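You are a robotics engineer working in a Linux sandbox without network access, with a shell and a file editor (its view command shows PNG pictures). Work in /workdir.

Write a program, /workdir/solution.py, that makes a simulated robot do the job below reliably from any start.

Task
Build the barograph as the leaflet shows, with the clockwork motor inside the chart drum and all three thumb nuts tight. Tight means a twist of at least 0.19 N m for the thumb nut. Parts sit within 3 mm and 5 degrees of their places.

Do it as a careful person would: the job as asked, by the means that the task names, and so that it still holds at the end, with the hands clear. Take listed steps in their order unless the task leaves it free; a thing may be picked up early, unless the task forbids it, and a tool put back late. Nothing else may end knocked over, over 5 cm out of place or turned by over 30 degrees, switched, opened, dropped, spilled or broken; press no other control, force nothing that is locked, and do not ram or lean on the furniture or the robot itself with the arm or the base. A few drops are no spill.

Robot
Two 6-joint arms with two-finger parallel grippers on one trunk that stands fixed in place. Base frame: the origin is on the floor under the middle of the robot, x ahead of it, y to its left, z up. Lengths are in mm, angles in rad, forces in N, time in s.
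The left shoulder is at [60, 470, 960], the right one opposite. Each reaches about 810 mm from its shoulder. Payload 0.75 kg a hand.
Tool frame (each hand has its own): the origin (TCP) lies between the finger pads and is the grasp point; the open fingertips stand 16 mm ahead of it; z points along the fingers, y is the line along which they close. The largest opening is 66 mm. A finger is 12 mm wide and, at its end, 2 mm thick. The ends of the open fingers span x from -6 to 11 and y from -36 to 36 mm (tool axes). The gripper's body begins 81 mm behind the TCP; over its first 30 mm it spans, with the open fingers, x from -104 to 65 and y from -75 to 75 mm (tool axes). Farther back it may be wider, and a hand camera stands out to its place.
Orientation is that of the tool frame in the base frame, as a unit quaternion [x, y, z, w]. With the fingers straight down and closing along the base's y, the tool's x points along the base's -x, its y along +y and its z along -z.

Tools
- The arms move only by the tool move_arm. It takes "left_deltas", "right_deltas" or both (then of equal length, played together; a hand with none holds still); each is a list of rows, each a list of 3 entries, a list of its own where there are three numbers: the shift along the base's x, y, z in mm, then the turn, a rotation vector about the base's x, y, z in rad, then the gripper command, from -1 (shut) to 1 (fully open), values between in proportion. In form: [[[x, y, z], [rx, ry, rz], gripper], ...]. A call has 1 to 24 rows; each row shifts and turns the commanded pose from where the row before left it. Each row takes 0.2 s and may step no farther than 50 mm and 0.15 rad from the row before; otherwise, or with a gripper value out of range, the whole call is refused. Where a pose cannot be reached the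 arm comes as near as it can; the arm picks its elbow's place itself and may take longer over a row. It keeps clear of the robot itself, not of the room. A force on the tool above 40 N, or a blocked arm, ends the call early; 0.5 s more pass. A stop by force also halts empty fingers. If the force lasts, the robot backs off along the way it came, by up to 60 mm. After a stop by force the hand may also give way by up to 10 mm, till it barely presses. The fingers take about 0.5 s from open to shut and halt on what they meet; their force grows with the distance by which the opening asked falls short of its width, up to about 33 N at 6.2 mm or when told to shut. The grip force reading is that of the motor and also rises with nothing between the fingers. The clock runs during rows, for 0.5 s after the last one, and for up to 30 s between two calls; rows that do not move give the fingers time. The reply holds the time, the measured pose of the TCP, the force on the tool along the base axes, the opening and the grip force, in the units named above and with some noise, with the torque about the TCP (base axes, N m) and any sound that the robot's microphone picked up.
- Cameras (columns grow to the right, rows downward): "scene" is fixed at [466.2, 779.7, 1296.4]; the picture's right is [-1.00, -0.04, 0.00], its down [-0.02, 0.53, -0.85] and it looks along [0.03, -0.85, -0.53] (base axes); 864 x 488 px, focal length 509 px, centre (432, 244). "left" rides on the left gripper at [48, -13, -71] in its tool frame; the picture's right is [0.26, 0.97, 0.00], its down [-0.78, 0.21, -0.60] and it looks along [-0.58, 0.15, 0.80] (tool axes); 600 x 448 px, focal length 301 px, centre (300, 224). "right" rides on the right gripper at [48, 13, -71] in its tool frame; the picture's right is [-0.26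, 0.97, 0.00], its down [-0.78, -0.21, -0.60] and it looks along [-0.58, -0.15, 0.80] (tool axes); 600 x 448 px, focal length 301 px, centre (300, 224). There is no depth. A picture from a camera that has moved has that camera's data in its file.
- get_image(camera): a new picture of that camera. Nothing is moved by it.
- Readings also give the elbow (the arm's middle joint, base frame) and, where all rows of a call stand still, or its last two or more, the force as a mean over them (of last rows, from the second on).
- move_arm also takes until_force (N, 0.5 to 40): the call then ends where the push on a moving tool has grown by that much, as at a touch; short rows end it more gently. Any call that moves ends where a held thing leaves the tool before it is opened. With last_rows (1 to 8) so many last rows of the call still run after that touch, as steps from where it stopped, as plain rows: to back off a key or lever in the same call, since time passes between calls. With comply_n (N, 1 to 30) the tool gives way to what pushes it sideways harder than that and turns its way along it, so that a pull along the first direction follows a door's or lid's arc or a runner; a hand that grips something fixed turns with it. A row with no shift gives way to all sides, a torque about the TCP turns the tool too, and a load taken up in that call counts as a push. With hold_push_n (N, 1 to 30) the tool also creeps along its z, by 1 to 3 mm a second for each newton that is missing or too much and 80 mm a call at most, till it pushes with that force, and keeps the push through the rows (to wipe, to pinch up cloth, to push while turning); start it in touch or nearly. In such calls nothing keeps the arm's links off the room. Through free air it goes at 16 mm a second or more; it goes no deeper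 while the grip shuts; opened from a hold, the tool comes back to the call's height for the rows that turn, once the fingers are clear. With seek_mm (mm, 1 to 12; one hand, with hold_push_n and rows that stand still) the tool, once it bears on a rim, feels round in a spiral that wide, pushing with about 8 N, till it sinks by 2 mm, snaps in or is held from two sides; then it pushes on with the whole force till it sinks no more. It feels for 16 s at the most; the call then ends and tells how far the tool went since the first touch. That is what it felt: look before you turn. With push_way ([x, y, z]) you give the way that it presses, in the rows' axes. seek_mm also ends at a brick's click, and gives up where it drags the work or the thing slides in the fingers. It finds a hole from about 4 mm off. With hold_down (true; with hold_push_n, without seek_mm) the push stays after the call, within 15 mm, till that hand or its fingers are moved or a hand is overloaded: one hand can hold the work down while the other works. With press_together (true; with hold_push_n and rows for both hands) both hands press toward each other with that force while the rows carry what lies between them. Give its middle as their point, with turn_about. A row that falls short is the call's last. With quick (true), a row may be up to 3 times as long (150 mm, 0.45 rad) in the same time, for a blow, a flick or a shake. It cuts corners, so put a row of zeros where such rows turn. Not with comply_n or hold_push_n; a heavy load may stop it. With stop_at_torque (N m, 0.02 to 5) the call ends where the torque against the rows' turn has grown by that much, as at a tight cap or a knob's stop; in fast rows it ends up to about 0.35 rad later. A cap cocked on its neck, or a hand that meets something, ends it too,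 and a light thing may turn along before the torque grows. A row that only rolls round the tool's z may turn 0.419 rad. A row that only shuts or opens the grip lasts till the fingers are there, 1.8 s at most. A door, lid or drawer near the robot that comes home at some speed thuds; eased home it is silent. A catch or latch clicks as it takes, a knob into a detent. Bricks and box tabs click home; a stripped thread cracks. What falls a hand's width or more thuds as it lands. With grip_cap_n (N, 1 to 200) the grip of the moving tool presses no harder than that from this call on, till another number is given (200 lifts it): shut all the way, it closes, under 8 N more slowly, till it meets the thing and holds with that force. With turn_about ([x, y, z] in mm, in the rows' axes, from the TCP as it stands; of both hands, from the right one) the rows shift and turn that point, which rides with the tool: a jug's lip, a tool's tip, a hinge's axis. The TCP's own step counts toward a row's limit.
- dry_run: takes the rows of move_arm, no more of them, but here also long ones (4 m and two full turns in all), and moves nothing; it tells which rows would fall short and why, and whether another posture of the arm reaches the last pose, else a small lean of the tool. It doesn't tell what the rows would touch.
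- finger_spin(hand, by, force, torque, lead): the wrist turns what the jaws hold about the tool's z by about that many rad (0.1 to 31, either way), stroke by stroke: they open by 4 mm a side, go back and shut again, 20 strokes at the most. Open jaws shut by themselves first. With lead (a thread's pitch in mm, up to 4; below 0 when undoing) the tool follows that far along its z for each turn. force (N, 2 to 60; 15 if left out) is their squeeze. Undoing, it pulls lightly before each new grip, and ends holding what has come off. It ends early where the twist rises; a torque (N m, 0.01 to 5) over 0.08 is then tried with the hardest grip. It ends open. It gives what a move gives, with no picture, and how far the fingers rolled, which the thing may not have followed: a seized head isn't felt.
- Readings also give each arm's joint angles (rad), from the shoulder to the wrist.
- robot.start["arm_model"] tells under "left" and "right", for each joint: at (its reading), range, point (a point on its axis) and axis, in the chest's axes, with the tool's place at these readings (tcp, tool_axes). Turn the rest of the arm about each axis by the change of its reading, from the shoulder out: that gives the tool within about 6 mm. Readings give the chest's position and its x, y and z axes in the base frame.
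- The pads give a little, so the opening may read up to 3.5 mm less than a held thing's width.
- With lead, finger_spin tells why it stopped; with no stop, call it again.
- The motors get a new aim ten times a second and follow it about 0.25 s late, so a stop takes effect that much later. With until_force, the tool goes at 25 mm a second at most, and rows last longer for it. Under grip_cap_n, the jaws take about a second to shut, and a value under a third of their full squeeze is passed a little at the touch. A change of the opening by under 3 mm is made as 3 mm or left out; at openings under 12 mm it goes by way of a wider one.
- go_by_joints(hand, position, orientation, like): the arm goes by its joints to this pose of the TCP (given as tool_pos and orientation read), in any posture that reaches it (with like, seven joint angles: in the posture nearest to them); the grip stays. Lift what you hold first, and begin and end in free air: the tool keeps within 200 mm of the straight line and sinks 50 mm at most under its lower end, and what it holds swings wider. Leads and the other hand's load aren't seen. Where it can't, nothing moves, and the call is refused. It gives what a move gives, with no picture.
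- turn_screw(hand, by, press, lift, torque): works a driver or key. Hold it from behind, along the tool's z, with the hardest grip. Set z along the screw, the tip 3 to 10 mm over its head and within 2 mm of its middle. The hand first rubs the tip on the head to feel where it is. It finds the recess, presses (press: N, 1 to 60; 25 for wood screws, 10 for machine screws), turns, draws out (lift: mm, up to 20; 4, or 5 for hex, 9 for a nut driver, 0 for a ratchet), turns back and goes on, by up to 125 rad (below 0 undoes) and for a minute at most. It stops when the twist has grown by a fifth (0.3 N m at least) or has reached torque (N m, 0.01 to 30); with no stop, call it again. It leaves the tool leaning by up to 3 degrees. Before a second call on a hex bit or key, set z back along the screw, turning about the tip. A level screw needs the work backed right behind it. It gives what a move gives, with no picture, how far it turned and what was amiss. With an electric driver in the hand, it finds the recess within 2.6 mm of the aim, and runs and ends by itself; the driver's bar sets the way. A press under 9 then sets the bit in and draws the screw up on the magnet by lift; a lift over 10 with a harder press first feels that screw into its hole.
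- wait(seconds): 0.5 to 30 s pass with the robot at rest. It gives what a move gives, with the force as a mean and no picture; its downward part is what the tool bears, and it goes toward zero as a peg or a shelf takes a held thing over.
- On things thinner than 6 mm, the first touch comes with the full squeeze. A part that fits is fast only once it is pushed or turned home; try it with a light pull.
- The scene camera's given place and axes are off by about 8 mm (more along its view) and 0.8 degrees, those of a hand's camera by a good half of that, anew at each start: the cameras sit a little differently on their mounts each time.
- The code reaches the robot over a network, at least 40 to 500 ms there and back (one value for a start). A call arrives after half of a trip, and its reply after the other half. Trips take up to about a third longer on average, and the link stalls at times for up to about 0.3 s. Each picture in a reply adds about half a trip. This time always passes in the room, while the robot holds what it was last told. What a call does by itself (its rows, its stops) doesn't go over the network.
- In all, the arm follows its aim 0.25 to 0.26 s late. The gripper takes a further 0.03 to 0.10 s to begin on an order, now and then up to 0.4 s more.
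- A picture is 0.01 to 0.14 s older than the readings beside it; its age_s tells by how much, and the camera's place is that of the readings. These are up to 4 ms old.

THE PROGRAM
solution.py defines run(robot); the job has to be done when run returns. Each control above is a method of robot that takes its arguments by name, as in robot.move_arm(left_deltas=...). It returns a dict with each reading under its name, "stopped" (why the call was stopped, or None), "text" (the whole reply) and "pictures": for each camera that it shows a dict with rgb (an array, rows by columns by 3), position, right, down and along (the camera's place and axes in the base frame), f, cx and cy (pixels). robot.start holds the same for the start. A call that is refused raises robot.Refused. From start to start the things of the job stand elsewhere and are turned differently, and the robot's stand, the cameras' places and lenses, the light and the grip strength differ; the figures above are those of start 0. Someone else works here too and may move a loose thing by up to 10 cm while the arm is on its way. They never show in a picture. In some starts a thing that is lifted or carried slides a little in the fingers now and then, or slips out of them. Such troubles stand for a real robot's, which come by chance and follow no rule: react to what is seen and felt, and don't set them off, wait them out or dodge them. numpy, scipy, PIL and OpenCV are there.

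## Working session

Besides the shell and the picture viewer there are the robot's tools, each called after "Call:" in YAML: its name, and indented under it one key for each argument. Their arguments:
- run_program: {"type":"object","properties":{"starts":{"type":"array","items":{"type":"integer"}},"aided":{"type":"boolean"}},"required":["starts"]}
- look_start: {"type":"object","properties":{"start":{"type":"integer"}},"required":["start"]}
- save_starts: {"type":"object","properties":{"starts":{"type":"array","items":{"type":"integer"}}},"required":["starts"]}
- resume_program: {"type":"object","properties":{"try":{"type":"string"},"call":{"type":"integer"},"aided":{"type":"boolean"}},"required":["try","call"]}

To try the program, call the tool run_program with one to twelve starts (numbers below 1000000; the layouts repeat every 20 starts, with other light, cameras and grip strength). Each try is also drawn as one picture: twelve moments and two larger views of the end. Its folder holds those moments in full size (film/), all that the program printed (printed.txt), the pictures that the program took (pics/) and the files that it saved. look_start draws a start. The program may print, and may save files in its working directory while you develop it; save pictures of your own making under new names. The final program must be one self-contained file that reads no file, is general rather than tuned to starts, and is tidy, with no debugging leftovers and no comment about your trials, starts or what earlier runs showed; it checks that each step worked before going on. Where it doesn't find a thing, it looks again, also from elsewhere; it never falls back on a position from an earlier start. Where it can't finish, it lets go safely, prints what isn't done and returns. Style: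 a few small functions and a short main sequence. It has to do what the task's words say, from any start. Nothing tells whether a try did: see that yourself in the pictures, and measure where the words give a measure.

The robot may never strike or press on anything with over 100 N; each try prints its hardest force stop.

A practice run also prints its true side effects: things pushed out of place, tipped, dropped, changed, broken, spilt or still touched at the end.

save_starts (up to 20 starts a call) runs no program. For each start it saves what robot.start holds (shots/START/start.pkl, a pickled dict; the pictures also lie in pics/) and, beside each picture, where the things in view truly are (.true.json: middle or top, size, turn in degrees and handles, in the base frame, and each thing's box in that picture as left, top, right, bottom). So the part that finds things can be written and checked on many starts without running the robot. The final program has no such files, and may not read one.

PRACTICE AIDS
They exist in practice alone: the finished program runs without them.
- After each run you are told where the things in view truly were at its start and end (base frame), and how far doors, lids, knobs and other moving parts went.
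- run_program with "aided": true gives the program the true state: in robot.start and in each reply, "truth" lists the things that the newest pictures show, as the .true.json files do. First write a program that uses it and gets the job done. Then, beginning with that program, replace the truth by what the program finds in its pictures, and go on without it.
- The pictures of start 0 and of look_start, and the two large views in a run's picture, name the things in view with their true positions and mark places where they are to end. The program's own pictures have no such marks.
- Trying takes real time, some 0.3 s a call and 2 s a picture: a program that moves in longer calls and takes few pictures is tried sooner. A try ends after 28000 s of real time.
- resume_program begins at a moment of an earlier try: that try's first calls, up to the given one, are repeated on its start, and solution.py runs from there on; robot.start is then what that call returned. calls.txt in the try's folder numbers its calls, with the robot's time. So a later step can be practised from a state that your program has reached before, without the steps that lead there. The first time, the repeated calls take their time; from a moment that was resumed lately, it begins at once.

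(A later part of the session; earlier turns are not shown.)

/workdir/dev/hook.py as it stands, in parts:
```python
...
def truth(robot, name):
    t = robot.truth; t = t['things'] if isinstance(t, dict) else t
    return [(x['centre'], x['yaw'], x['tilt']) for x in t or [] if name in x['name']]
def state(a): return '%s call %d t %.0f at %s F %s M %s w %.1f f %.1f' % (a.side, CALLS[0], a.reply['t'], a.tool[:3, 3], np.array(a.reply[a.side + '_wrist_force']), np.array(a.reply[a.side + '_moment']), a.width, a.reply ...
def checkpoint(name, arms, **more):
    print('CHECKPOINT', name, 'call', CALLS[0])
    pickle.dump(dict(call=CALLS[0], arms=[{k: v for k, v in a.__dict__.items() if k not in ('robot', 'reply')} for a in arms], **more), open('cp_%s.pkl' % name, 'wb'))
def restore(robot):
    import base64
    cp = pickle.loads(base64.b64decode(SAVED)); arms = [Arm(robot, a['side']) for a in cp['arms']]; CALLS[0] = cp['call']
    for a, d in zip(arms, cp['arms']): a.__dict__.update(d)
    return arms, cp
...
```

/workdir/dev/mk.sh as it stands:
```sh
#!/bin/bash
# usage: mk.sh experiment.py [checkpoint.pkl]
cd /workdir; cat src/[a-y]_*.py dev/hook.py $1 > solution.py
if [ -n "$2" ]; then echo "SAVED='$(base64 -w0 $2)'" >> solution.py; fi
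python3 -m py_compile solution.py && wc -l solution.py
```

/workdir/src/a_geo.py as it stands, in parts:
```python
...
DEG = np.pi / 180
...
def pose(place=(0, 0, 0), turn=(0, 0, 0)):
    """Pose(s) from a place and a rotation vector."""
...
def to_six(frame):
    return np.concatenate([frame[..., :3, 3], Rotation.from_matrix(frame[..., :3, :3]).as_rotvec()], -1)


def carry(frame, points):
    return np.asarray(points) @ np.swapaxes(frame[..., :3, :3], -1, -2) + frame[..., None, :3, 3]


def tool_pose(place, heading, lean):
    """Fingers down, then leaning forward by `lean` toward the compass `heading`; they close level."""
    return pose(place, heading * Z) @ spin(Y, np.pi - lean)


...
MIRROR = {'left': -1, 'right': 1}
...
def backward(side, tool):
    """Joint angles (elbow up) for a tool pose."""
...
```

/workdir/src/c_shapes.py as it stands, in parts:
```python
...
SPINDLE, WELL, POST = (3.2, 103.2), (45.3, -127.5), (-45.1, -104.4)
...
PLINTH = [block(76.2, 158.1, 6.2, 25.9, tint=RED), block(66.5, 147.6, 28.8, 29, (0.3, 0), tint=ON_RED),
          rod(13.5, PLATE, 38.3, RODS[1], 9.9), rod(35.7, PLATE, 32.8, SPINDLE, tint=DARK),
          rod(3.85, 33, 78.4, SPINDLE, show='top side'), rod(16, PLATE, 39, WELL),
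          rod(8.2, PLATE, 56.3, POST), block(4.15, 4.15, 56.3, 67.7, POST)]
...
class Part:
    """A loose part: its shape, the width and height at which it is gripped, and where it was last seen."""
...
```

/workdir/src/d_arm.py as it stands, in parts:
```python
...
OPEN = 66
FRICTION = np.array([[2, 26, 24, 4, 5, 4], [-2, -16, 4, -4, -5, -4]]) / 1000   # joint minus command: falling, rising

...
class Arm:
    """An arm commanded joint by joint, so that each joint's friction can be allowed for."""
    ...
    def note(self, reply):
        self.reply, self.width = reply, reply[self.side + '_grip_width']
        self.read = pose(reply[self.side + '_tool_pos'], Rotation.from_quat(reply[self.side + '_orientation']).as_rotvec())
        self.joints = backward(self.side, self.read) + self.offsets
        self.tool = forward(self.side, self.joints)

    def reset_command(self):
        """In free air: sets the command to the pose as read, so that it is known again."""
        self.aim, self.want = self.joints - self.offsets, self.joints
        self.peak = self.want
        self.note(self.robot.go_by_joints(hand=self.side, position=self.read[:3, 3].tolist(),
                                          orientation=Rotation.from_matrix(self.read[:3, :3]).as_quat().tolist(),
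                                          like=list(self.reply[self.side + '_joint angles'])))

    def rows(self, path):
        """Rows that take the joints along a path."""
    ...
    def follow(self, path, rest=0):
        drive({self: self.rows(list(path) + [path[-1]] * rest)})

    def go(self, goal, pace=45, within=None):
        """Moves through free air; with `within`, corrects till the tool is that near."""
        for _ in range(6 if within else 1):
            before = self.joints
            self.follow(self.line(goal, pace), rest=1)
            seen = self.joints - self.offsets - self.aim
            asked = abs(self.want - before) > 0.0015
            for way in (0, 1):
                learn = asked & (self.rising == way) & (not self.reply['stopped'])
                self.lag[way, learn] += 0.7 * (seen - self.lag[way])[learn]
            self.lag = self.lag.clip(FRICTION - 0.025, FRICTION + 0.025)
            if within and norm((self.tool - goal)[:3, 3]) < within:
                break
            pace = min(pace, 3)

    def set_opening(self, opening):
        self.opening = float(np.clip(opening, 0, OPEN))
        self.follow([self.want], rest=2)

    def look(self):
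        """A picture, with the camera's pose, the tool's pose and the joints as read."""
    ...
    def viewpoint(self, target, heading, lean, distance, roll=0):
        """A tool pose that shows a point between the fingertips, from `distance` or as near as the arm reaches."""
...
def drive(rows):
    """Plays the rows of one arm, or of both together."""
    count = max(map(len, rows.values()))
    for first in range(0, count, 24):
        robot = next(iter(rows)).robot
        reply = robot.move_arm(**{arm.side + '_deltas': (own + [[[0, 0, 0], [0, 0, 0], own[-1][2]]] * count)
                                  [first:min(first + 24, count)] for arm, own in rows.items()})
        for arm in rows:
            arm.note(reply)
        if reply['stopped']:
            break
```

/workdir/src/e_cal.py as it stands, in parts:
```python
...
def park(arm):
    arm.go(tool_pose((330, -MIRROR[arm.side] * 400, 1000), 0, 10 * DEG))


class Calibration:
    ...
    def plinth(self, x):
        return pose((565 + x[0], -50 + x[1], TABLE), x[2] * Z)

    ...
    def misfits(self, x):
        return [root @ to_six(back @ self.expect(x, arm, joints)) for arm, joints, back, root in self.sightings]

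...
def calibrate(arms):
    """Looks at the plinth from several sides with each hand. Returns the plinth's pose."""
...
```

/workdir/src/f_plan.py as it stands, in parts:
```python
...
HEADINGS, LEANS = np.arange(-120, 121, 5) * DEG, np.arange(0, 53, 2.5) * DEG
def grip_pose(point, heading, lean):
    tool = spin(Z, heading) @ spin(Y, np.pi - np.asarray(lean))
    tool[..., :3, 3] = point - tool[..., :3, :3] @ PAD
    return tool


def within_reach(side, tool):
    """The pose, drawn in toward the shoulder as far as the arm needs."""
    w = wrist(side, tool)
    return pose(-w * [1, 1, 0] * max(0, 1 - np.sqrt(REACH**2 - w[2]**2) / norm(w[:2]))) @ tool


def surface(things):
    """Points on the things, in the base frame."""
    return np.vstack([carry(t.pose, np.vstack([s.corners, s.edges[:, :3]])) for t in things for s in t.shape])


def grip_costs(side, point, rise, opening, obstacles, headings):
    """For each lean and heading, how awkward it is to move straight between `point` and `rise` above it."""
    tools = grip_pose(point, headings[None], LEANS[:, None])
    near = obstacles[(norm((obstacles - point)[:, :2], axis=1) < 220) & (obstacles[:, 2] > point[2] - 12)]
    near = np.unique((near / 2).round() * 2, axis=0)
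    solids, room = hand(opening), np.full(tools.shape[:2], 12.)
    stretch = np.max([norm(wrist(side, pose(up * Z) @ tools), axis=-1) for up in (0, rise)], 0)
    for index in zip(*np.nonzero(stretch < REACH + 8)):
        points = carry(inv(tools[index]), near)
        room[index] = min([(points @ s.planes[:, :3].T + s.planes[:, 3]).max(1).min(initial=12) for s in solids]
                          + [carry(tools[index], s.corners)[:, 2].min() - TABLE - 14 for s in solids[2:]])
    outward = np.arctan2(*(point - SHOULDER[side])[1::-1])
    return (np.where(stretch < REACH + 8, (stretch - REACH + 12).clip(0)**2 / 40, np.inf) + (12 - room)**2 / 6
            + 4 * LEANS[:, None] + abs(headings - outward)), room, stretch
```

```bash
cd /workdir; python3 - <<'E'
import pickle
s=pickle.load(open('shots/0/start.pkl','rb'))
print(s['arm_model']['left']['range'])
p='/workdir/src/f_plan.py'; s=open(p).read()
s=s.replace("""            + 4 * LEANS[:, None] + abs(headings - outward)), room, stretch
""","""            + 4 * LEANS[:, None] + abs(headings - outward))


def best_grip(side, point, rise, opening, obstacles, headings=HEADINGS):
    costs = grip_costs(side, point, rise, opening, obstacles, headings)
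    lean, heading = np.unravel_index(costs.argmin(), costs.shape)
    return grip_pose(point, headings[heading], LEANS[lean]), costs.min()
""")
open(p,'w').write(s)
p='/workdir/src/d_arm.py'; s=open(p).read()
s=s.replace("[-2, -16, 4, -4, -5, -4]","[-2, -5, 4, -4, -5, -4]").replace("FRICTION - 0.025, FRICTION + 0.025","FRICTION - 0.03, FRICTION + 0.03")
open(p,'w').write(s)
E
cat > dev/x2.py <<'E'
def up(tool, z):
    t = tool.copy(); t[2, 3] = max(z, t[2, 3]); return t
def main(robot):
    arms = [Arm(robot, s) for s in ('left', 'right')]; L, R = arms
    for a in arms: a.reset_command(); park(a)
    fit = calibrate(arms); P = fit.plinth(fit.x)
    print('plinth', to_six(P), truth(robot, 'plinth')); print(fit.x[3:].reshape(2, 12) * np.r_[[57.3] * 6, 1, 1, 1, [57.3] * 3]); print(np.array([norm(m) for m in fit.misfits(fit.x)]))
    checkpoint('cal', arms, P=P)
    for a in arms:
        m = MIRROR[a.side]
        a.go(tool_pose((300, -m * 200, 1000), m * 30 * DEG, 10 * DEG)); a.follow([a.want]); a.look()
        for x, h, l, d in ((-20, 0, 10, 380), (60, 35, 15, 380), (60, -30, 15, 380), (130, 0, 25, 380)):
            a.go(a.viewpoint(P[:3, 3] + (x, -m * 335, 10), h, l, d)); a.follow([a.want]); a.look()
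        park(a)
    checkpoint('survey', arms, P=P)
    pl = Part('plinth', PLINTH, 0, 0); pl.pose = P
    obs = surface([pl]); holds = {}
    for a, at, z in ((L, SPINDLE, 58), (R, POST, 46)):
        pt = carry(P, [[*at, z]])[0]
        holds[a], c = best_grip(a.side, pt, 40, 40, obs[norm((obs - pt)[:, :2], axis=1) > 12]); print(a.side, c, holds[a][:3, 2])
        a.go(within_reach(a.side, up(holds[a], 930))); a.set_opening(40); a.go(pose(40 * Z) @ holds[a], 25, within=3); a.go(holds[a], 10, within=2); print(state(a))
    for a in arms: a.set_opening(0); print(state(a)); a.look()
    goals = {a: pose((-100, 0, 0)) @ a.tool for a in arms}; start = {a: a.tool for a in arms}
    n = 22
    drive({a: a.rows([backward(a.side, pose((-100 * (k + 1) / n, 0, 0)) @ start[a]) for k in range(n)] + [backward(a.side, goals[a])] * 2) for a in arms})
    for a in arms: print(state(a), 'left to go', (goals[a] - a.tool)[:3, 3])
    aims = dict(goals)
    for k in range(3):
        for a in arms: aims[a] = pose(0.7 * (goals[a] - a.tool)[:3, 3] * [1, 1, 0]) @ aims[a]
        drive({a: a.rows([backward(a.side, aims[a])] * 3) for a in arms})
        for a in arms: print(state(a), 'left to go', (goals[a] - a.tool)[:3, 3])
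    drive({a: a.rows([a.joints] * 2) for a in arms})
    for a in arms: print(state(a))
    for a in arms: a.set_opening(40); print(state(a))
    for a in arms: a.go(within_reach(a.side, up(a.tool, 930)), 20); a.look(); print(truth(robot, 'plinth')); a.set_opening(66); park(a)
    checkpoint('pulled', arms, P=pose((-100, 0, 0)) @ P)
E
dev/mk.sh dev/x2.py; python3 - <<'E'
import json
for s in range(20):
    d=json.load(open('/workdir/shots/%d/pics/000_scene.true.json'%s)); d=d['things'] if isinstance(d,dict) else d
    print(s,[(t['name'][-6:],t['centre'][:2]) for t in d if 'plinth' in t['name'] or 'motor' in t['name'] or 'beam' in t['name']])
E
```

```text
[[-3.05433, 3.05433], [-1.81514, 1.22173], [0.0, 0.0], [0.03491, 3.10669], [-3.05433, 3.05433], [-1.8326, 2.19911], [-3.05433, 3.05433]]
623 solution.py
0 [('s beam', [529.0, -379.0]), (' motor', [658.0, 217.0]), ('plinth', [592.0, -50.0])]
1 [('s beam', [516.0, -326.0]), (' motor', [656.0, 262.0]), ('plinth', [592.0, 0.0])]
2 [('s beam', [483.0, -359.0]), (' motor', [615.0, 197.0])]
3 [('s beam', [523.0, -364.0]), (' motor', [658.0, 202.0]), ('plinth', [592.0, -50.0])]
4 [('s beam', [489.0, -371.0]), (' motor', [634.0, 205.0]), ('plinth', [542.0, -50.0])]
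5 [('s beam', [476.0, -358.0]), (' motor', [626.0, 208.0]), ('plinth', [542.0, -50.0])]
6 [('s beam', [467.0, -384.0]), (' motor', [632.0, 186.0]), ('plinth', [542.0, -50.0])]
7 [('s beam', [485.0, -418.0]), (' motor', [614.0, 184.0]), ('plinth', [542.0, -100.0])]
8 [('s beam', [466.0, -377.0]), (' motor', [630.0, 219.0])]
9 [('s beam', [467.0, -366.0]), (' motor', [639.0, 218.0]), ('plinth', [542.0, -50.0])]
10 [('s beam', [488.0, -372.0]), (' motor', [632.0, 223.0]), ('plinth', [542.0, -50.0])]
11 [('s beam', [464.0, -435.0]), (' motor', [622.0, 174.0])]
12 [('s beam', [521.0, -367.0]), (' motor', [650.0, 212.0]), ('plinth', [592.0, -50.0])]
13 [('s beam', [480.0, -387.0]), (' motor', [607.0, 192.0]), ('plinth', [542.0, -50.0])]
14 [('s beam', [486.0, -346.0]), (' motor', [614.0, 194.0])]
15 [('s beam', [539.0, -381.0]), (' motor', [664.0, 220.0])]
16 [('s beam', [480.0, -380.0]), (' motor', [609.0, 198.0]), ('plinth', [542.0, -50.0])]
17 [('s beam', [508.0, -305.0]), (' motor', [657.0, 250.0])]
18 [('s beam', [529.0, -357.0]), (' motor', [661.0, 233.0]), ('plinth', [592.0, -50.0])]
19 [('s beam', [487.0, -384.0]), (' motor', [608.0, 196.0]), ('plinth', [542.0, -50.0])]
```

Call:
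run_program:
  starts: [0,1,7,9]
  aided: true

```text
start 0: the program ran to its end; ended at 202 s after 114 calls; force stops 1, the hardest at 40 N; side effects: none; picture: runs/009_start0/film.png
truly, at the start (base frame, mm): aneroid capsule middle [478.0, 215.0, 754.0], turned -89.0 degrees; aneroid capsule middle [477.0, 285.0, 754.0], turned -89.0 degrees; aneroid capsule middle [553.0, 216.0, 754.0], turned -89.0 degrees; aneroid capsule middle [552.0, 286.0, 754.0], turned -89.0 degrees; aneroid capsule middle [552.0, 356.0, 754.0], turned -89.0 degrees; brass pillar middle [672.0, -322.0, 794.0], turned -93.0 degrees; brass pillar middle [669.0, -382.0, 794.0], turned -93.0 degrees; cross beam middle [529.0, -379.0, 760.0], turned -93.0 degrees; clockwork motor middle [658.0, 217.0, 772.0], turned -89.0 degrees; chart drum middle [657.0, 327.0, 796.0], turned -89.0 degrees; pen arm middle [595.0, -398.0, 770.0], turned -93.0 degrees; ink bottle middle [460.0, -445.0, 771.0], turned -93.0 degrees; thumb nut middle [468.0, -310.0, 755.0], turned -93.0 degrees; thumb nut middle [464.0, -370.0, 755.0], turned -93.0 degrees; thumb nut middle [477.0, 358.0, 755.0], turned -89.0 degrees; barograph plinth middle [592.0, -50.0, 812.0], turned -90.0 degrees
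truly, at the end (base frame, mm): aneroid capsule middle [478.0, 215.0, 754.0], turned -89.0 degrees; aneroid capsule middle [477.0, 285.0, 754.0], turned -89.0 degrees; aneroid capsule middle [553.0, 216.0, 754.0], turned -89.0 degrees; aneroid capsule middle [552.0, 286.0, 754.0], turned -89.0 degrees; aneroid capsule middle [552.0, 356.0, 754.0], turned -89.0 degrees; brass pillar middle [672.0, -322.0, 794.0], turned -93.0 degrees; brass pillar middle [669.0, -382.0, 794.0], turned -93.0 degrees; cross beam middle [529.0, -379.0, 760.0], turned -93.0 degrees; clockwork motor middle [658.0, 217.0, 772.0], turned -89.0 degrees; chart drum middle [657.0, 327.0, 796.0], turned -89.0 degrees; pen arm middle [595.0, -398.0, 770.0], turned -93.0 degrees; ink bottle middle [460.0, -445.0, 771.0], turned -93.0 degrees; thumb nut middle [468.0, -310.0, 755.0], turned -93.0 degrees; thumb nut middle [464.0, -370.0, 755.0], turned -93.0 degrees; thumb nut middle [477.0, 358.0, 755.0], turned -89.0 degrees; barograph pen board middle [563.0, -391.0, 757.0], turned -93.0 degrees

start 1: the program ran to its end; ended at 193 s after 109 calls; force stops 1, the hardest at 59 N; side effects: none; picture: runs/009_start1/film.png
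truly, at the start (base frame, mm): aneroid capsule middle [476.0, 276.0, 754.0], turned -94.0 degrees; aneroid capsule middle [482.0, 346.0, 754.0], turned -94.0 degrees; aneroid capsule middle [551.0, 270.0, 754.0], turned -94.0 degrees; aneroid capsule middle [556.0, 340.0, 754.0], turned -94.0 degrees; aneroid capsule middle [562.0, 410.0, 754.0], turned -94.0 degrees; brass pillar middle [665.0, -284.0, 794.0], turned -99.0 degrees; brass pillar middle [655.0, -344.0, 794.0], turned -99.0 degrees; cross beam middle [516.0, -326.0, 760.0], turned -99.0 degrees; clockwork motor middle [656.0, 262.0, 772.0], turned -94.0 degrees; chart drum middle [664.0, 372.0, 796.0], turned -94.0 degrees; pen arm middle [580.0, -352.0, 770.0], turned -99.0 degrees; ink bottle middle [441.0, -384.0, 771.0], turned -99.0 degrees; thumb nut middle [462.0, -251.0, 755.0], turned -99.0 degrees; thumb nut middle [453.0, -310.0, 755.0], turned -99.0 degrees; thumb nut middle [487.0, 419.0, 755.0], turned -94.0 degrees; barograph plinth middle [592.0, 0.0, 812.0], turned -90.0 degrees
truly, at the end (base frame, mm): aneroid capsule middle [476.0, 276.0, 754.0], turned -94.0 degrees; aneroid capsule middle [482.0, 346.0, 754.0], turned -94.0 degrees; aneroid capsule middle [551.0, 270.0, 754.0], turned -94.0 degrees; aneroid capsule middle [556.0, 340.0, 754.0], turned -94.0 degrees; aneroid capsule middle [562.0, 410.0, 754.0], turned -94.0 degrees; brass pillar middle [665.0, -284.0, 794.0], turned -99.0 degrees; brass pillar middle [655.0, -344.0, 794.0], turned -99.0 degrees; cross beam middle [516.0, -326.0, 760.0], turned -99.0 degrees; clockwork motor middle [656.0, 262.0, 772.0], turned -94.0 degrees; chart drum middle [664.0, 372.0, 796.0], turned -94.0 degrees; pen arm middle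 [580.0, -352.0, 770.0], turned -99.0 degrees; ink bottle middle [441.0, -384.0, 771.0], turned -99.0 degrees; thumb nut middle [462.0, -251.0, 755.0], turned -99.0 degrees; thumb nut middle [453.0, -310.0, 755.0], turned -99.0 degrees; thumb nut middle [487.0, 419.0, 755.0], turned -94.0 degrees; barograph pen board middle [549.0, -341.0, 757.0], turned -99.0 degrees

start 7: the program ran to its end; ended at 188 s after 107 calls; force stops 1, the hardest at 40 N; side effects: none; picture: runs/009_start7/film.png
truly, at the start (base frame, mm): aneroid capsule middle [436.0, 158.0, 754.0], turned -82.0 degrees; aneroid capsule middle [426.0, 227.0, 754.0], turned -82.0 degrees; aneroid capsule middle [510.0, 169.0, 754.0], turned -82.0 degrees; aneroid capsule middle [500.0, 238.0, 754.0], turned -82.0 degrees; aneroid capsule middle [490.0, 307.0, 754.0], turned -82.0 degrees; brass pillar middle [627.0, -357.0, 794.0], turned -92.0 degrees; brass pillar middle [625.0, -417.0, 794.0], turned -92.0 degrees; cross beam middle [485.0, -418.0, 760.0], turned -92.0 degrees; clockwork motor middle [614.0, 184.0, 772.0], turned -82.0 degrees; chart drum middle [598.0, 292.0, 796.0], turned -82.0 degrees; pen arm middle [551.0, -435.0, 770.0], turned -92.0 degrees; ink bottle middle [418.0, -486.0, 771.0], turned -92.0 degrees; thumb nut middle [422.0, -351.0, 755.0], turned -92.0 degrees; thumb nut middle [420.0, -411.0, 755.0], turned -92.0 degrees; thumb nut middle [416.0, 300.0, 755.0], turned -82.0 degrees; barograph plinth middle [542.0, -100.0, 812.0], turned -90.0 degrees
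truly, at the end (base frame, mm): aneroid capsule middle [436.0, 158.0, 754.0], turned -82.0 degrees; aneroid capsule middle [426.0, 227.0, 754.0], turned -82.0 degrees; aneroid capsule middle [510.0, 169.0, 754.0], turned -82.0 degrees; aneroid capsule middle [500.0, 238.0, 754.0], turned -82.0 degrees; aneroid capsule middle [490.0, 307.0, 754.0], turned -82.0 degrees; brass pillar middle [627.0, -357.0, 794.0], turned -92.0 degrees; brass pillar middle [625.0, -417.0, 794.0], turned -92.0 degrees; cross beam middle [485.0, -418.0, 760.0], turned -92.0 degrees; clockwork motor middle [614.0, 184.0, 772.0], turned -82.0 degrees; chart drum middle [598.0, 292.0, 796.0], turned -82.0 degrees; pen arm middle [551.0, -435.0, 770.0], turned -92.0 degrees; ink bottle middle [418.0, -486.0, 771.0], turned -92.0 degrees; thumb nut middle [422.0, -351.0, 755.0], turned -92.0 degrees; thumb nut middle [420.0, -411.0, 755.0], turned -92.0 degrees; thumb nut middle [416.0, 300.0, 755.0], turned -82.0 degrees; barograph pen board middle [520.0, -429.0, 757.0], turned -92.0 degrees

start 9: the program ran to its end; ended at 186 s after 111 calls; force stops 3, the hardest at 46 N; side effects: bg plinth is still touched; picture: runs/009_start9/film.png
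truly, at the start (base frame, mm): aneroid capsule middle [459.0, 211.0, 754.0], turned -88.0 degrees; aneroid capsule middle [456.0, 281.0, 754.0], turned -88.0 degrees; aneroid capsule middle [534.0, 214.0, 754.0], turned -88.0 degrees; aneroid capsule middle [531.0, 284.0, 754.0], turned -88.0 degrees; aneroid capsule middle [529.0, 354.0, 754.0], turned -88.0 degrees; brass pillar middle [610.0, -309.0, 794.0], turned -93.0 degrees; brass pillar middle [607.0, -369.0, 794.0], turned -93.0 degrees; cross beam middle [467.0, -366.0, 760.0], turned -93.0 degrees; clockwork motor middle [639.0, 218.0, 772.0], turned -88.0 degrees; chart drum middle [635.0, 328.0, 796.0], turned -88.0 degrees; pen arm middle [533.0, -385.0, 770.0], turned -93.0 degrees; ink bottle middle [398.0, -432.0, 771.0], turned -93.0 degrees; thumb nut middle [406.0, -297.0, 755.0], turned -93.0 degrees; thumb nut middle [402.0, -357.0, 755.0], turned -93.0 degrees; thumb nut middle [454.0, 354.0, 755.0], turned -88.0 degrees; barograph plinth middle [542.0, -50.0, 812.0], turned -90.0 degrees
truly, at the end (base frame, mm): aneroid capsule middle [459.0, 211.0, 754.0], turned -88.0 degrees; aneroid capsule middle [456.0, 281.0, 754.0], turned -88.0 degrees; aneroid capsule middle [534.0, 214.0, 754.0], turned -88.0 degrees; aneroid capsule middle [531.0, 284.0, 754.0], turned -88.0 degrees; aneroid capsule middle [529.0, 354.0, 754.0], turned -88.0 degrees; brass pillar middle [610.0, -309.0, 794.0], turned -93.0 degrees; brass pillar middle [607.0, -369.0, 794.0], turned -93.0 degrees; cross beam middle [467.0, -366.0, 760.0], turned -93.0 degrees; clockwork motor middle [639.0, 218.0, 772.0], turned -88.0 degrees; chart drum middle [635.0, 328.0, 796.0], turned -88.0 degrees; pen arm middle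 [533.0, -385.0, 770.0], turned -93.0 degrees; ink bottle middle [398.0, -432.0, 771.0], turned -93.0 degrees; thumb nut middle [406.0, -297.0, 755.0], turned -93.0 degrees; thumb nut middle [402.0, -357.0, 755.0], turned -93.0 degrees; thumb nut middle [454.0, 354.0, 755.0], turned -88.0 degrees; barograph plinth middle [531.0, -52.0, 812.0], turned -92.0 degrees
```

```bash
cd /workdir; for s in 0 1 9; do echo == $s; grep -v '^   fit' runs/009_start$s/out.txt | cut -c1-260; done
```

```text
== 0
plinth [592.18 -52.29 740.     0.     0.    -0.  ] [([592.0, -50.0, 812.0], -90.0, 0)]
[[ -0.94  -0.11  -0.26   3.17   0.35   1.4    2.35  -1.53 -10.64   0.19  -0.86   0.2 ]
 [ -2.23  -0.4    0.29   5.47   0.68   2.7   -3.85  -0.27   2.37   0.36   0.1   -0.5 ]]
[1.16 3.51 1.08 2.8  0.85 2.41 3.68 1.07 2.66 2.95 0.75 2.19 0.76 2.14 0.6  2.25 2.68 0.83 0.81 2.16]
CHECKPOINT cal call 48
CHECKPOINT survey call 80
left 2.1741715034714844 [ 0.38 -0.32 -0.87]
left call 91 t 162 at [595.19  52.86 808.47] F [ 18.3 -14.4  -3.7] M [0.11 0.27 0.04] w 40.1 f 0.2
right 1.0856512891958927 [ 0.21  0.15 -0.97]
right call 95 t 171 at [ 546.12 -155.07  796.16] F [2.5 2.8 3.4] M [-0.16  0.2   0.  ] w 40.1 f 0.1
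left call 96 t 172 at [594.53  52.07 808.59] F [ 11.1 -10.3  -0.2] M [-0.05 -0.12 -0.03] w 7.4 f 33.2
right call 98 t 174 at [ 546.56 -155.7   795.99] F [5.  4.2 9.6] M [-0.22  0.24  0.04] w 16.7 f 32.8
   STOPPED 100 stopped in row 17 (right hand): the held thing left the tool; the commanded pose is now the measured one
left call 100 t 178 at [524.97  58.6  803.17] F [-3.8  2.8 -0.4] M [-0.14 -0.21 -0.01] w 7.4 f 33.1 left to go [-30.44  -6.53   5.42]
right call 100 t 178 at [ 469.47 -157.54  787.5 ] F [ 2.6  1.1 -1. ] M [ 0.01 -0.07  0.02] w 0.0 f 25.4 left to go [-22.91   1.84   8.49]
   STOPPED 101 stopped in row 3 (left hand): the held thing left the tool; the commanded pose is now the measured one
left call 101 t 180 at [502.9   57.   791.72] F [-2.2  3.4  0.5] M [-0.2  -0.14 -0.04] w 0.0 f 26.0 left to go [-8.37 -4.92 16.87]
right call 101 t 180 at [ 455.53 -157.59  782.4 ] F [2.  2.3 0.8] M [-0.15  0.08  0.04] w 0.0 f 25.9 left to go [-8.96  1.89 13.58]
left call 102 t 181 at [499.39  52.93 791.74] F [ 5.1 -4.8 -0.9] M [-0.09 -0.04  0.01] w 0.0 f 26.1 left to go [-4.87 -0.85 16.85]
right call 102 t 181 at [ 450.29 -156.69  779.9 ] F [ 6.3  5.  -0.3] M [-0.17  0.2  -0.09] w 0.0 f 25.7 left to go [-3.73  0.99 16.09]
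left call 103 t 182 at [499.09  53.51 791.84] F [12.  -9.3  1.5] M [0.12 0.13 0.08] w 0.0 f 25.8 left to go [-4.56 -1.44 16.75]
right call 103 t 182 at [ 447.52 -155.38  778.79] F [ 6.2  5.4 -1.2] M [-0.16  0.23 -0.02] w 0.0 f 25.7 left to go [-0.95 -0.32 17.19]
   STOPPED 104 stopped in row 3 (right hand): the force on the tool passed its limit at 40 N (the readings are from after the stop); the commanded pose is now the measured one
left call 104 t 184 at [507.4   50.79 791.65] F [ 6.9 -8.4  2.5] M [0.11 0.2  0.09] w 0.0 f 26.0
right call 104 t 184 at [ 456.73 -153.66  777.  ] F [-0.2 -0.4  7.5] M [-0.09  0.03 -0.03] w 0.0 f 25.5
left call 105 t 185 at [505.82  48.86 791.67] F [ 4.7 -6.1 -1.3] M [-0.04 -0.09 -0.05] w 40.1 f 0.0
right call 106 t 187 at [ 446.96 -141.53  777.99] F [-5.1  9.5  7.3] M [-0.38  0.21 -0.11] w 38.6 f 0.1
[([536.0, -49.0, 812.0], -86.0, 0)]
[([536.0, -50.0, 812.0], -86.0, 0)]
CHECKPOINT pulled call 114
real 198 s cpu 35 s calls 114 pics 28
== 1
plinth [599.59   0.63 740.     0.     0.     0.  ] [([592.0, 0.0, 812.0], -90.0, 0)]
[[ 0.47  0.33 -0.23 -1.4  -2.38  1.75 -2.7  -0.06 11.12  0.14  0.3  -0.6 ]
 [ 0.16  0.31 -0.33 -0.32 -2.3   1.29  0.89  2.92 -3.01  0.11 -0.19  0.09]]
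[0.63 1.54 0.59 1.03 0.96 1.65 1.12 2.48 3.84 2.35 0.82 0.7  0.93 1.09 1.12 1.86 0.66 3.9  2.98 1.98]
CHECKPOINT cal call 48
CHECKPOINT survey call 80
left 1.65302562112978 [ 0.31 -0.22 -0.92]
left call 86 t 154 at [601.76 105.41 806.99] F [ 4.6 -2.2  2.7] M [0.13 0.26 0.02] w 39.9 f 0.0
right 1.0733430617987958 [ 0.21  0.15 -0.97]
right call 90 t 163 at [ 554.92 -102.87  797.35] F [3.  2.  2.7] M [-0.11  0.2   0.02] w 39.9 f 0.0
left call 91 t 164 at [601.36 104.81 806.67] F [-0.7  0.7  2.6] M [-0.01  0.11 -0.02] w 7.8 f 25.3
right call 93 t 166 at [ 555.23 -103.78  796.55] F [-1.9 -1.5  7.2] M [-0.13  0.05 -0.03] w 16.6 f 25.4
   STOPPED 95 stopped in row 9 (left hand): the held thing left the tool; the commanded pose is now the measured one
left call 95 t 168 at [559.29 107.05 790.26] F [-5.3  3.2  2. ] M [-0.07 -0.16  0.02] w 0.0 f 19.4 left to go [-57.93  -2.24  16.41]
right call 95 t 168 at [ 526.52 -108.7   793.61] F [-1.5  0.2 -0.4] M [ 0.   -0.07 -0.02] w 16.8 f 24.6 left to go [-71.29   4.93   2.94]
   STOPPED 96 stopped in row 3 (right hand): the held thing left the tool; the commanded pose is now the measured one
left call 96 t 170 at [521.84 108.74 787.27] F [-2.7  1.9  1.1] M [-0.03 -0.02  0.  ] w 0.0 f 20.1 left to go [-20.48  -3.93  19.4 ]
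right call 96 t 170 at [ 476.07 -108.55  782.8 ] F [-1.  -3.3 -0.5] M [ 0.13 -0.08 -0.03] w 0.0 f 19.5 left to go [-20.84   4.77  13.74]
left call 97 t 171 at [509.67 108.57 784.24] F [ 9.3 -5.8  1.2] M [0.15 0.16 0.  ] w 0.0 f 20.0 left to go [-8.31 -3.75 22.43]
right call 97 t 171 at [ 459.83 -108.95  770.42] F [10.2  8.  -5.1] M [-0.12  0.19 -0.01] w 0.0 f 19.4 left to go [-4.6   5.18 26.13]
left call 98 t 172 at [505.71 107.27 784.46] F [10.4 -5.8  0.8] M [ 0.18  0.14 -0.01] w 0.0 f 20.0 left to go [-4.35 -2.46 22.22]
right call 98 t 172 at [ 456.84 -105.08  770.75] F [-1.  -2.4 -1.2] M [0.07 0.02 0.01] w 0.0 f 20.0 left to go [-1.61  1.31 25.8 ]
   STOPPED 99 stopped in row 3 (right hand): the force on the tool passed its limit at 59 N (the readings are from after the stop); the commanded pose is now the measured one
left call 99 t 174 at [548.57  98.7  787.12] F [12. -8.  2.] M [ 0.11  0.26 -0.05] w 0.0 f 19.1
right call 99 t 174 at [ 492.94 -101.96  770.01] F [-1.5 -1.1 -0.9] M [ 0.1  -0.13 -0.03] w 0.0 f 19.2
left call 100 t 176 at [539.97  88.16 788.19] F [-8.6  0.   4.1] M [-0.1  -0.18  0.07] w 39.1 f 0.0
right call 101 t 177 at [482.83 -90.77 770.7 ] F [-8.4  2.4  3.8] M [ 0.06 -0.31 -0.09] w 38.6 f 0.1
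[([582.0, -5.0, 812.0], -93.0, 0)]
[([586.0, -5.0, 812.0], -92.0, 0)]
CHECKPOINT pulled call 109
real 198 s cpu 36 s calls 109 pics 28
== 9
plinth [540.11 -53.41 740.     0.     0.    -0.01] [([542.0, -50.0, 812.0], -90.0, 0)]
[[ 0.99  0.12 -0.4  -1.18 -0.57  5.08 -2.43  0.36  1.33  0.12  0.4  -0.32]
 [-0.69 -0.22  0.07  1.23  1.17 -4.83 -0.53 -2.75 -2.49 -0.12  0.02  0.15]]
[0.53 3.55 0.71 3.07 0.79 2.55 2.39 1.56 2.65 3.1  0.67 1.89 0.66 1.46 0.7  2.68 1.25 1.72 2.05 1.6 ]
CHECKPOINT cal call 48
CHECKPOINT survey call 80
left 1.4130394702475062 [ 0.26 -0.22 -0.94]
left call 88 t 153 at [543.81  50.21 806.76] F [ 0.1 -0.4 -2.6] M [-0.08 -0.03  0.  ] w 40.0 f 0.1
right 1.0602100349675165 [ 0.21  0.15 -0.97]
right call 92 t 161 at [ 493.29 -156.92  795.  ] F [0.4 0.8 2.2] M [-0.19  0.19  0.  ] w 40.0 f 0.1
left call 93 t 162 at [543.62  50.04 808.26] F [-7.7  6.2 -0.8] M [-0.18 -0.19 -0.02] w 7.7 f 28.8
right call 95 t 164 at [ 493.91 -157.42  794.49] F [-0.3  1.3  5.2] M [-0.24  0.12 -0.05] w 16.8 f 29.0
   STOPPED 97 stopped in row 11 (left hand): the held thing left the tool; the commanded pose is now the measured one
left call 97 t 167 at [493.82  50.67 798.55] F [ 3.9 -3.2  0. ] M [0.21 0.14 0.  ] w 0.0 f 22.9 left to go [-50.2   -0.63   9.71]
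right call 97 t 167 at [ 447.84 -159.17  787.63] F [-1.8 -1.3 -0.7] M [ 0.08  0.   -0.03] w 0.0 f 22.9 left to go [-53.93   1.76   6.86]
left call 98 t 168 at [461.29  53.89 788.31] F [10.2 -8.4 -2.2] M [0.1  0.07 0.  ] w 0.0 f 22.6 left to go [-17.66  -3.85  19.95]
right call 98 t 168 at [ 408.79 -158.94  777.1 ] F [ 8.4  7.2 -3.3] M [-0.17  0.22 -0.04] w 0.0 f 22.4 left to go [-14.88   1.52  17.38]
left call 99 t 169 at [446.34  52.55 785.38] F [ 9.5 -9.4 -4.5] M [0.17 0.21 0.03] w 0.0 f 22.4 left to go [-2.71 -2.51 22.88]
right call 99 t 169 at [ 399.44 -157.81  778.49] F [ 7.7  6.9 -4.9] M [-0.23  0.16 -0.01] w 0.0 f 22.3 left to go [-5.53  0.39 16.  ]
left call 100 t 170 at [443.48  49.95 785.29] F [ 8.2 -9.7 -4.1] M [0.14 0.17 0.03] w 0.0 f 23.1 left to go [ 0.14  0.08 22.97]
right call 100 t 170 at [ 394.58 -157.51  778.18] F [ 7.5  6.8 -3.8] M [-0.2   0.21 -0.04] w 0.0 f 22.6 left to go [-0.67  0.09 16.31]
   STOPPED 101 stopped in row 3 (right hand): the force on the tool passed its limit at 45 N (the readings are from after the stop); the commanded pose is now the measured one
left call 101 t 172 at [488.84  43.64 790.08] F [ 9.6 -9.9  2.2] M [0.21 0.22 0.  ] w 0.0 f 23.0
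right call 101 t 172 at [ 435.18 -154.05  777.35] F [3.4 3.5 3.7] M [-0.05  0.11 -0.03] w 0.0 f 22.8
left call 102 t 173 at [483.54  38.57 791.39] F [ 1.6 -6.   3.7] M [ 0.15 -0.05 -0.01] w 39.6 f 0.1
right call 103 t 175 at [ 425.03 -142.49  777.98] F [-4.   9.1  5.5] M [-0.18  0.11 -0.09] w 38.2 f 0.1
   STOPPED 104 stopped in row 4 (left hand): the force on the tool passed its limit at 40 N (the readings are from after the stop); the commanded pose is now the measured one
[([531.0, -52.0, 812.0], -92.0, 0)]
   STOPPED 107 stopped in row 4 (left hand): the force on the tool passed its limit at 46 N (the readings are from after the stop); the commanded pose is now the measured one
[([531.0, -52.0, 812.0], -92.0, 0)]
CHECKPOINT pulled call 111
real 190 s cpu 36 s calls 111 pics 28
```

View /workdir/runs/009_start0/film.png

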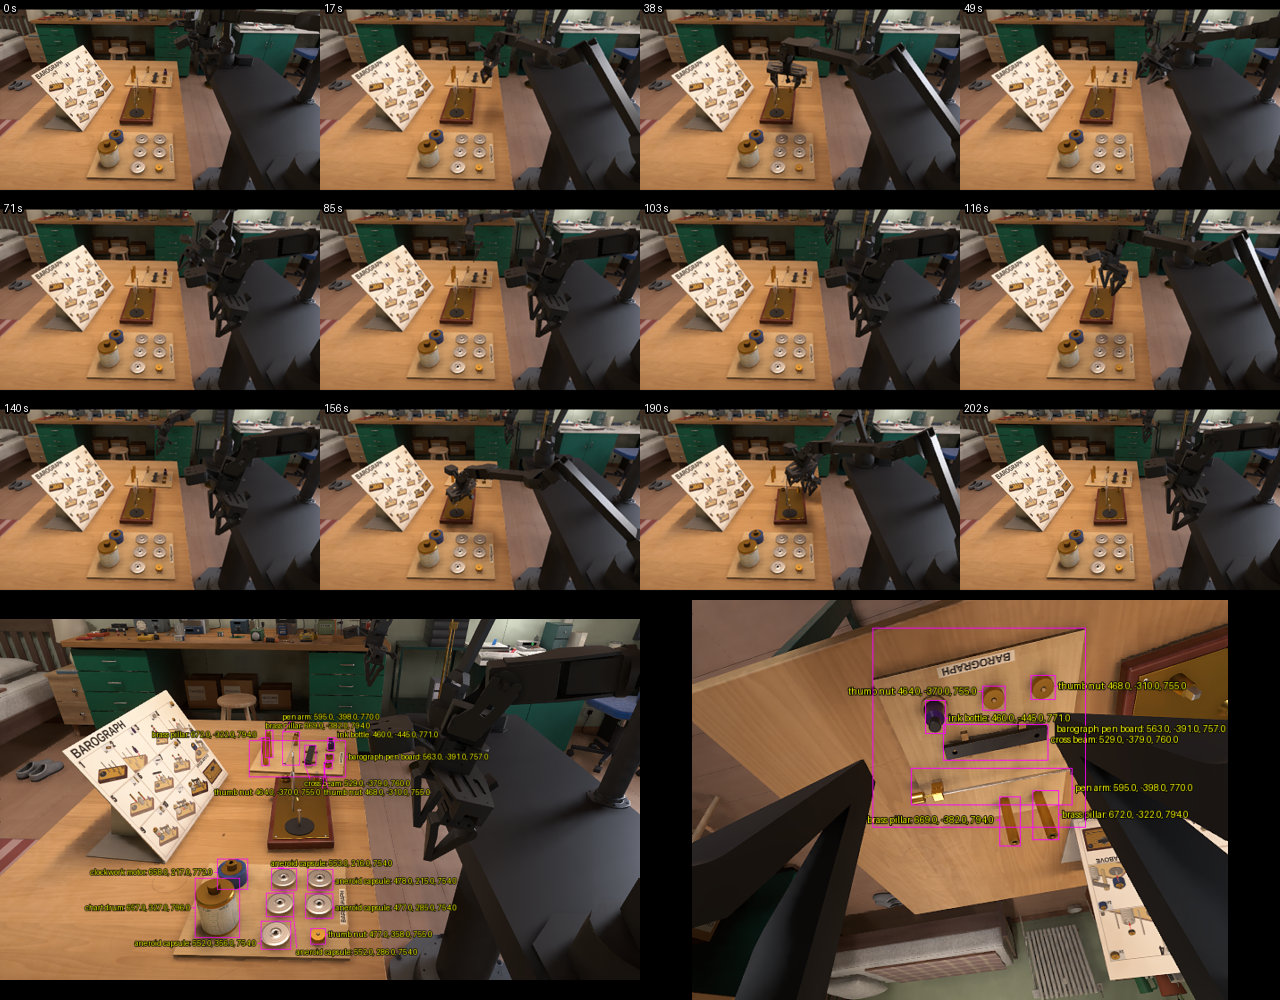

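```bash
cd /workdir; python3 - <<'E'
p='/workdir/src/d_arm.py'; s=open(p).read()
s=s.replace("""            arm.note(reply)
        if reply['stopped']:
            break
""","""            arm.note(reply)
            if reply['stopped']:
                arm.aim, arm.want, arm.peak = arm.joints - arm.offsets, arm.joints, arm.joints
        if reply['stopped']:
            break
""")
open(p,'w').write(s)
E
cat > dev/x3.py <<'E'
def up(tool, z):
    t = tool.copy(); t[2, 3] = max(z, t[2, 3]); return t
def main(robot):
    arms, cp = restore(robot); L, R = arms; P = cp['P']
    pl = Part('plinth', PLINTH, 0, 0); pl.pose = P
    obs = surface([pl]); holds = {}
    for a, at, z in ((L, SPINDLE, 50), (R, POST, 44)):
        pt = carry(P, [[*at, z]])[0]
        holds[a], c = best_grip(a.side, pt, 40, 40, obs[norm((obs - pt)[:, :2], axis=1) > 12], MIRROR[a.side] * np.array([80, 85, 90]) * DEG); print(a.side, c, holds[a][:3, 2])
        a.go(within_reach(a.side, up(holds[a], 930))); a.set_opening(40); a.go(pose(40 * Z) @ holds[a], 25, within=3); a.go(holds[a], 10, within=2); print(state(a))
    for a in arms: a.set_opening(0); print(state(a)); a.look()
    checkpoint('held', arms, P=P)
    start = {a: a.tool for a in arms}; bias = {a: np.zeros(6) for a in arms}
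    for k in list(range(1, 21)) + [20, 20]:
        goal = {a: backward(a.side, pose((-5 * k, 0, 0)) @ start[a]) for a in arms}
        drive({a: a.rows([goal[a] + bias[a]] * 2) for a in arms})
        for a in arms:
            print(k, state(a), 'err', (a.tool - start[a])[:3, 3] + (5 * k, 0, 0), 'q', ((a.joints - goal[a]) * 1000).round(), (bias[a] * 1000).round())
            bias[a] = 0.9 * bias[a] + 0.3 * (goal[a] - a.joints)
        if a.reply['stopped']: break
    drive({a: a.rows([a.joints] * 2) for a in arms})
    for a in arms: print(state(a))
    for a in arms: a.set_opening(40); print(state(a))
    for a in arms: a.go(within_reach(a.side, up(a.tool, 930)), 20); a.look(); print(truth(robot, 'plinth')); a.set_opening(66); park(a)
    checkpoint('pulled', arms, P=pose((-100, 0, 0)) @ P)
E
dev/mk.sh dev/x3.py runs/009_start1/cp_survey.pkl
```

```text
615 solution.py
```

Call:
resume_program:
  try: "009_start1"
  call: 80
  aided: true

```text
start 1: the program ran to its end; ended at 211 s after 47 calls; force stops 0; side effects: none; picture: runs/010_start1/film.png
truly, at the start (base frame, mm): aneroid capsule middle [476.0, 276.0, 754.0], turned -94.0 degrees; aneroid capsule middle [482.0, 346.0, 754.0], turned -94.0 degrees; aneroid capsule middle [551.0, 270.0, 754.0], turned -94.0 degrees; aneroid capsule middle [556.0, 340.0, 754.0], turned -94.0 degrees; aneroid capsule middle [562.0, 410.0, 754.0], turned -94.0 degrees; brass pillar middle [665.0, -284.0, 794.0], turned -99.0 degrees; brass pillar middle [655.0, -344.0, 794.0], turned -99.0 degrees; cross beam middle [516.0, -326.0, 760.0], turned -99.0 degrees; clockwork motor middle [656.0, 262.0, 772.0], turned -94.0 degrees; chart drum middle [664.0, 372.0, 796.0], turned -94.0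 degrees; pen arm middle [580.0, -352.0, 770.0], turned -99.0 degrees; ink bottle middle [441.0, -384.0, 771.0], turned -99.0 degrees; thumb nut middle [462.0, -251.0, 755.0], turned -99.0 degrees; thumb nut middle [453.0, -310.0, 755.0], turned -99.0 degrees; thumb nut middle [487.0, 419.0, 755.0], turned -94.0 degrees; barograph plinth middle [592.0, 0.0, 812.0], turned -90.0 degrees
truly, at the end (base frame, mm): aneroid capsule middle [476.0, 276.0, 754.0], turned -94.0 degrees; aneroid capsule middle [482.0, 346.0, 754.0], turned -94.0 degrees; aneroid capsule middle [551.0, 270.0, 754.0], turned -94.0 degrees; aneroid capsule middle [556.0, 340.0, 754.0], turned -94.0 degrees; aneroid capsule middle [562.0, 410.0, 754.0], turned -94.0 degrees; brass pillar middle [665.0, -284.0, 794.0], turned -99.0 degrees; brass pillar middle [655.0, -344.0, 794.0], turned -99.0 degrees; cross beam middle [516.0, -326.0, 760.0], turned -99.0 degrees; clockwork motor middle [656.0, 262.0, 772.0], turned -94.0 degrees; chart drum middle [664.0, 372.0, 796.0], turned -94.0 degrees; pen arm middle [580.0, -352.0, 770.0], turned -99.0 degrees; ink bottle middle [441.0, -384.0, 771.0], turned -99.0 degrees; thumb nut middle [462.0, -251.0, 755.0], turned -99.0 degrees; thumb nut middle [453.0, -310.0, 755.0], turned -99.0 degrees; thumb nut middle [487.0, 419.0, 755.0], turned -94.0 degrees; barograph pen board middle [549.0, -341.0, 757.0], turned -99.0 degrees
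```

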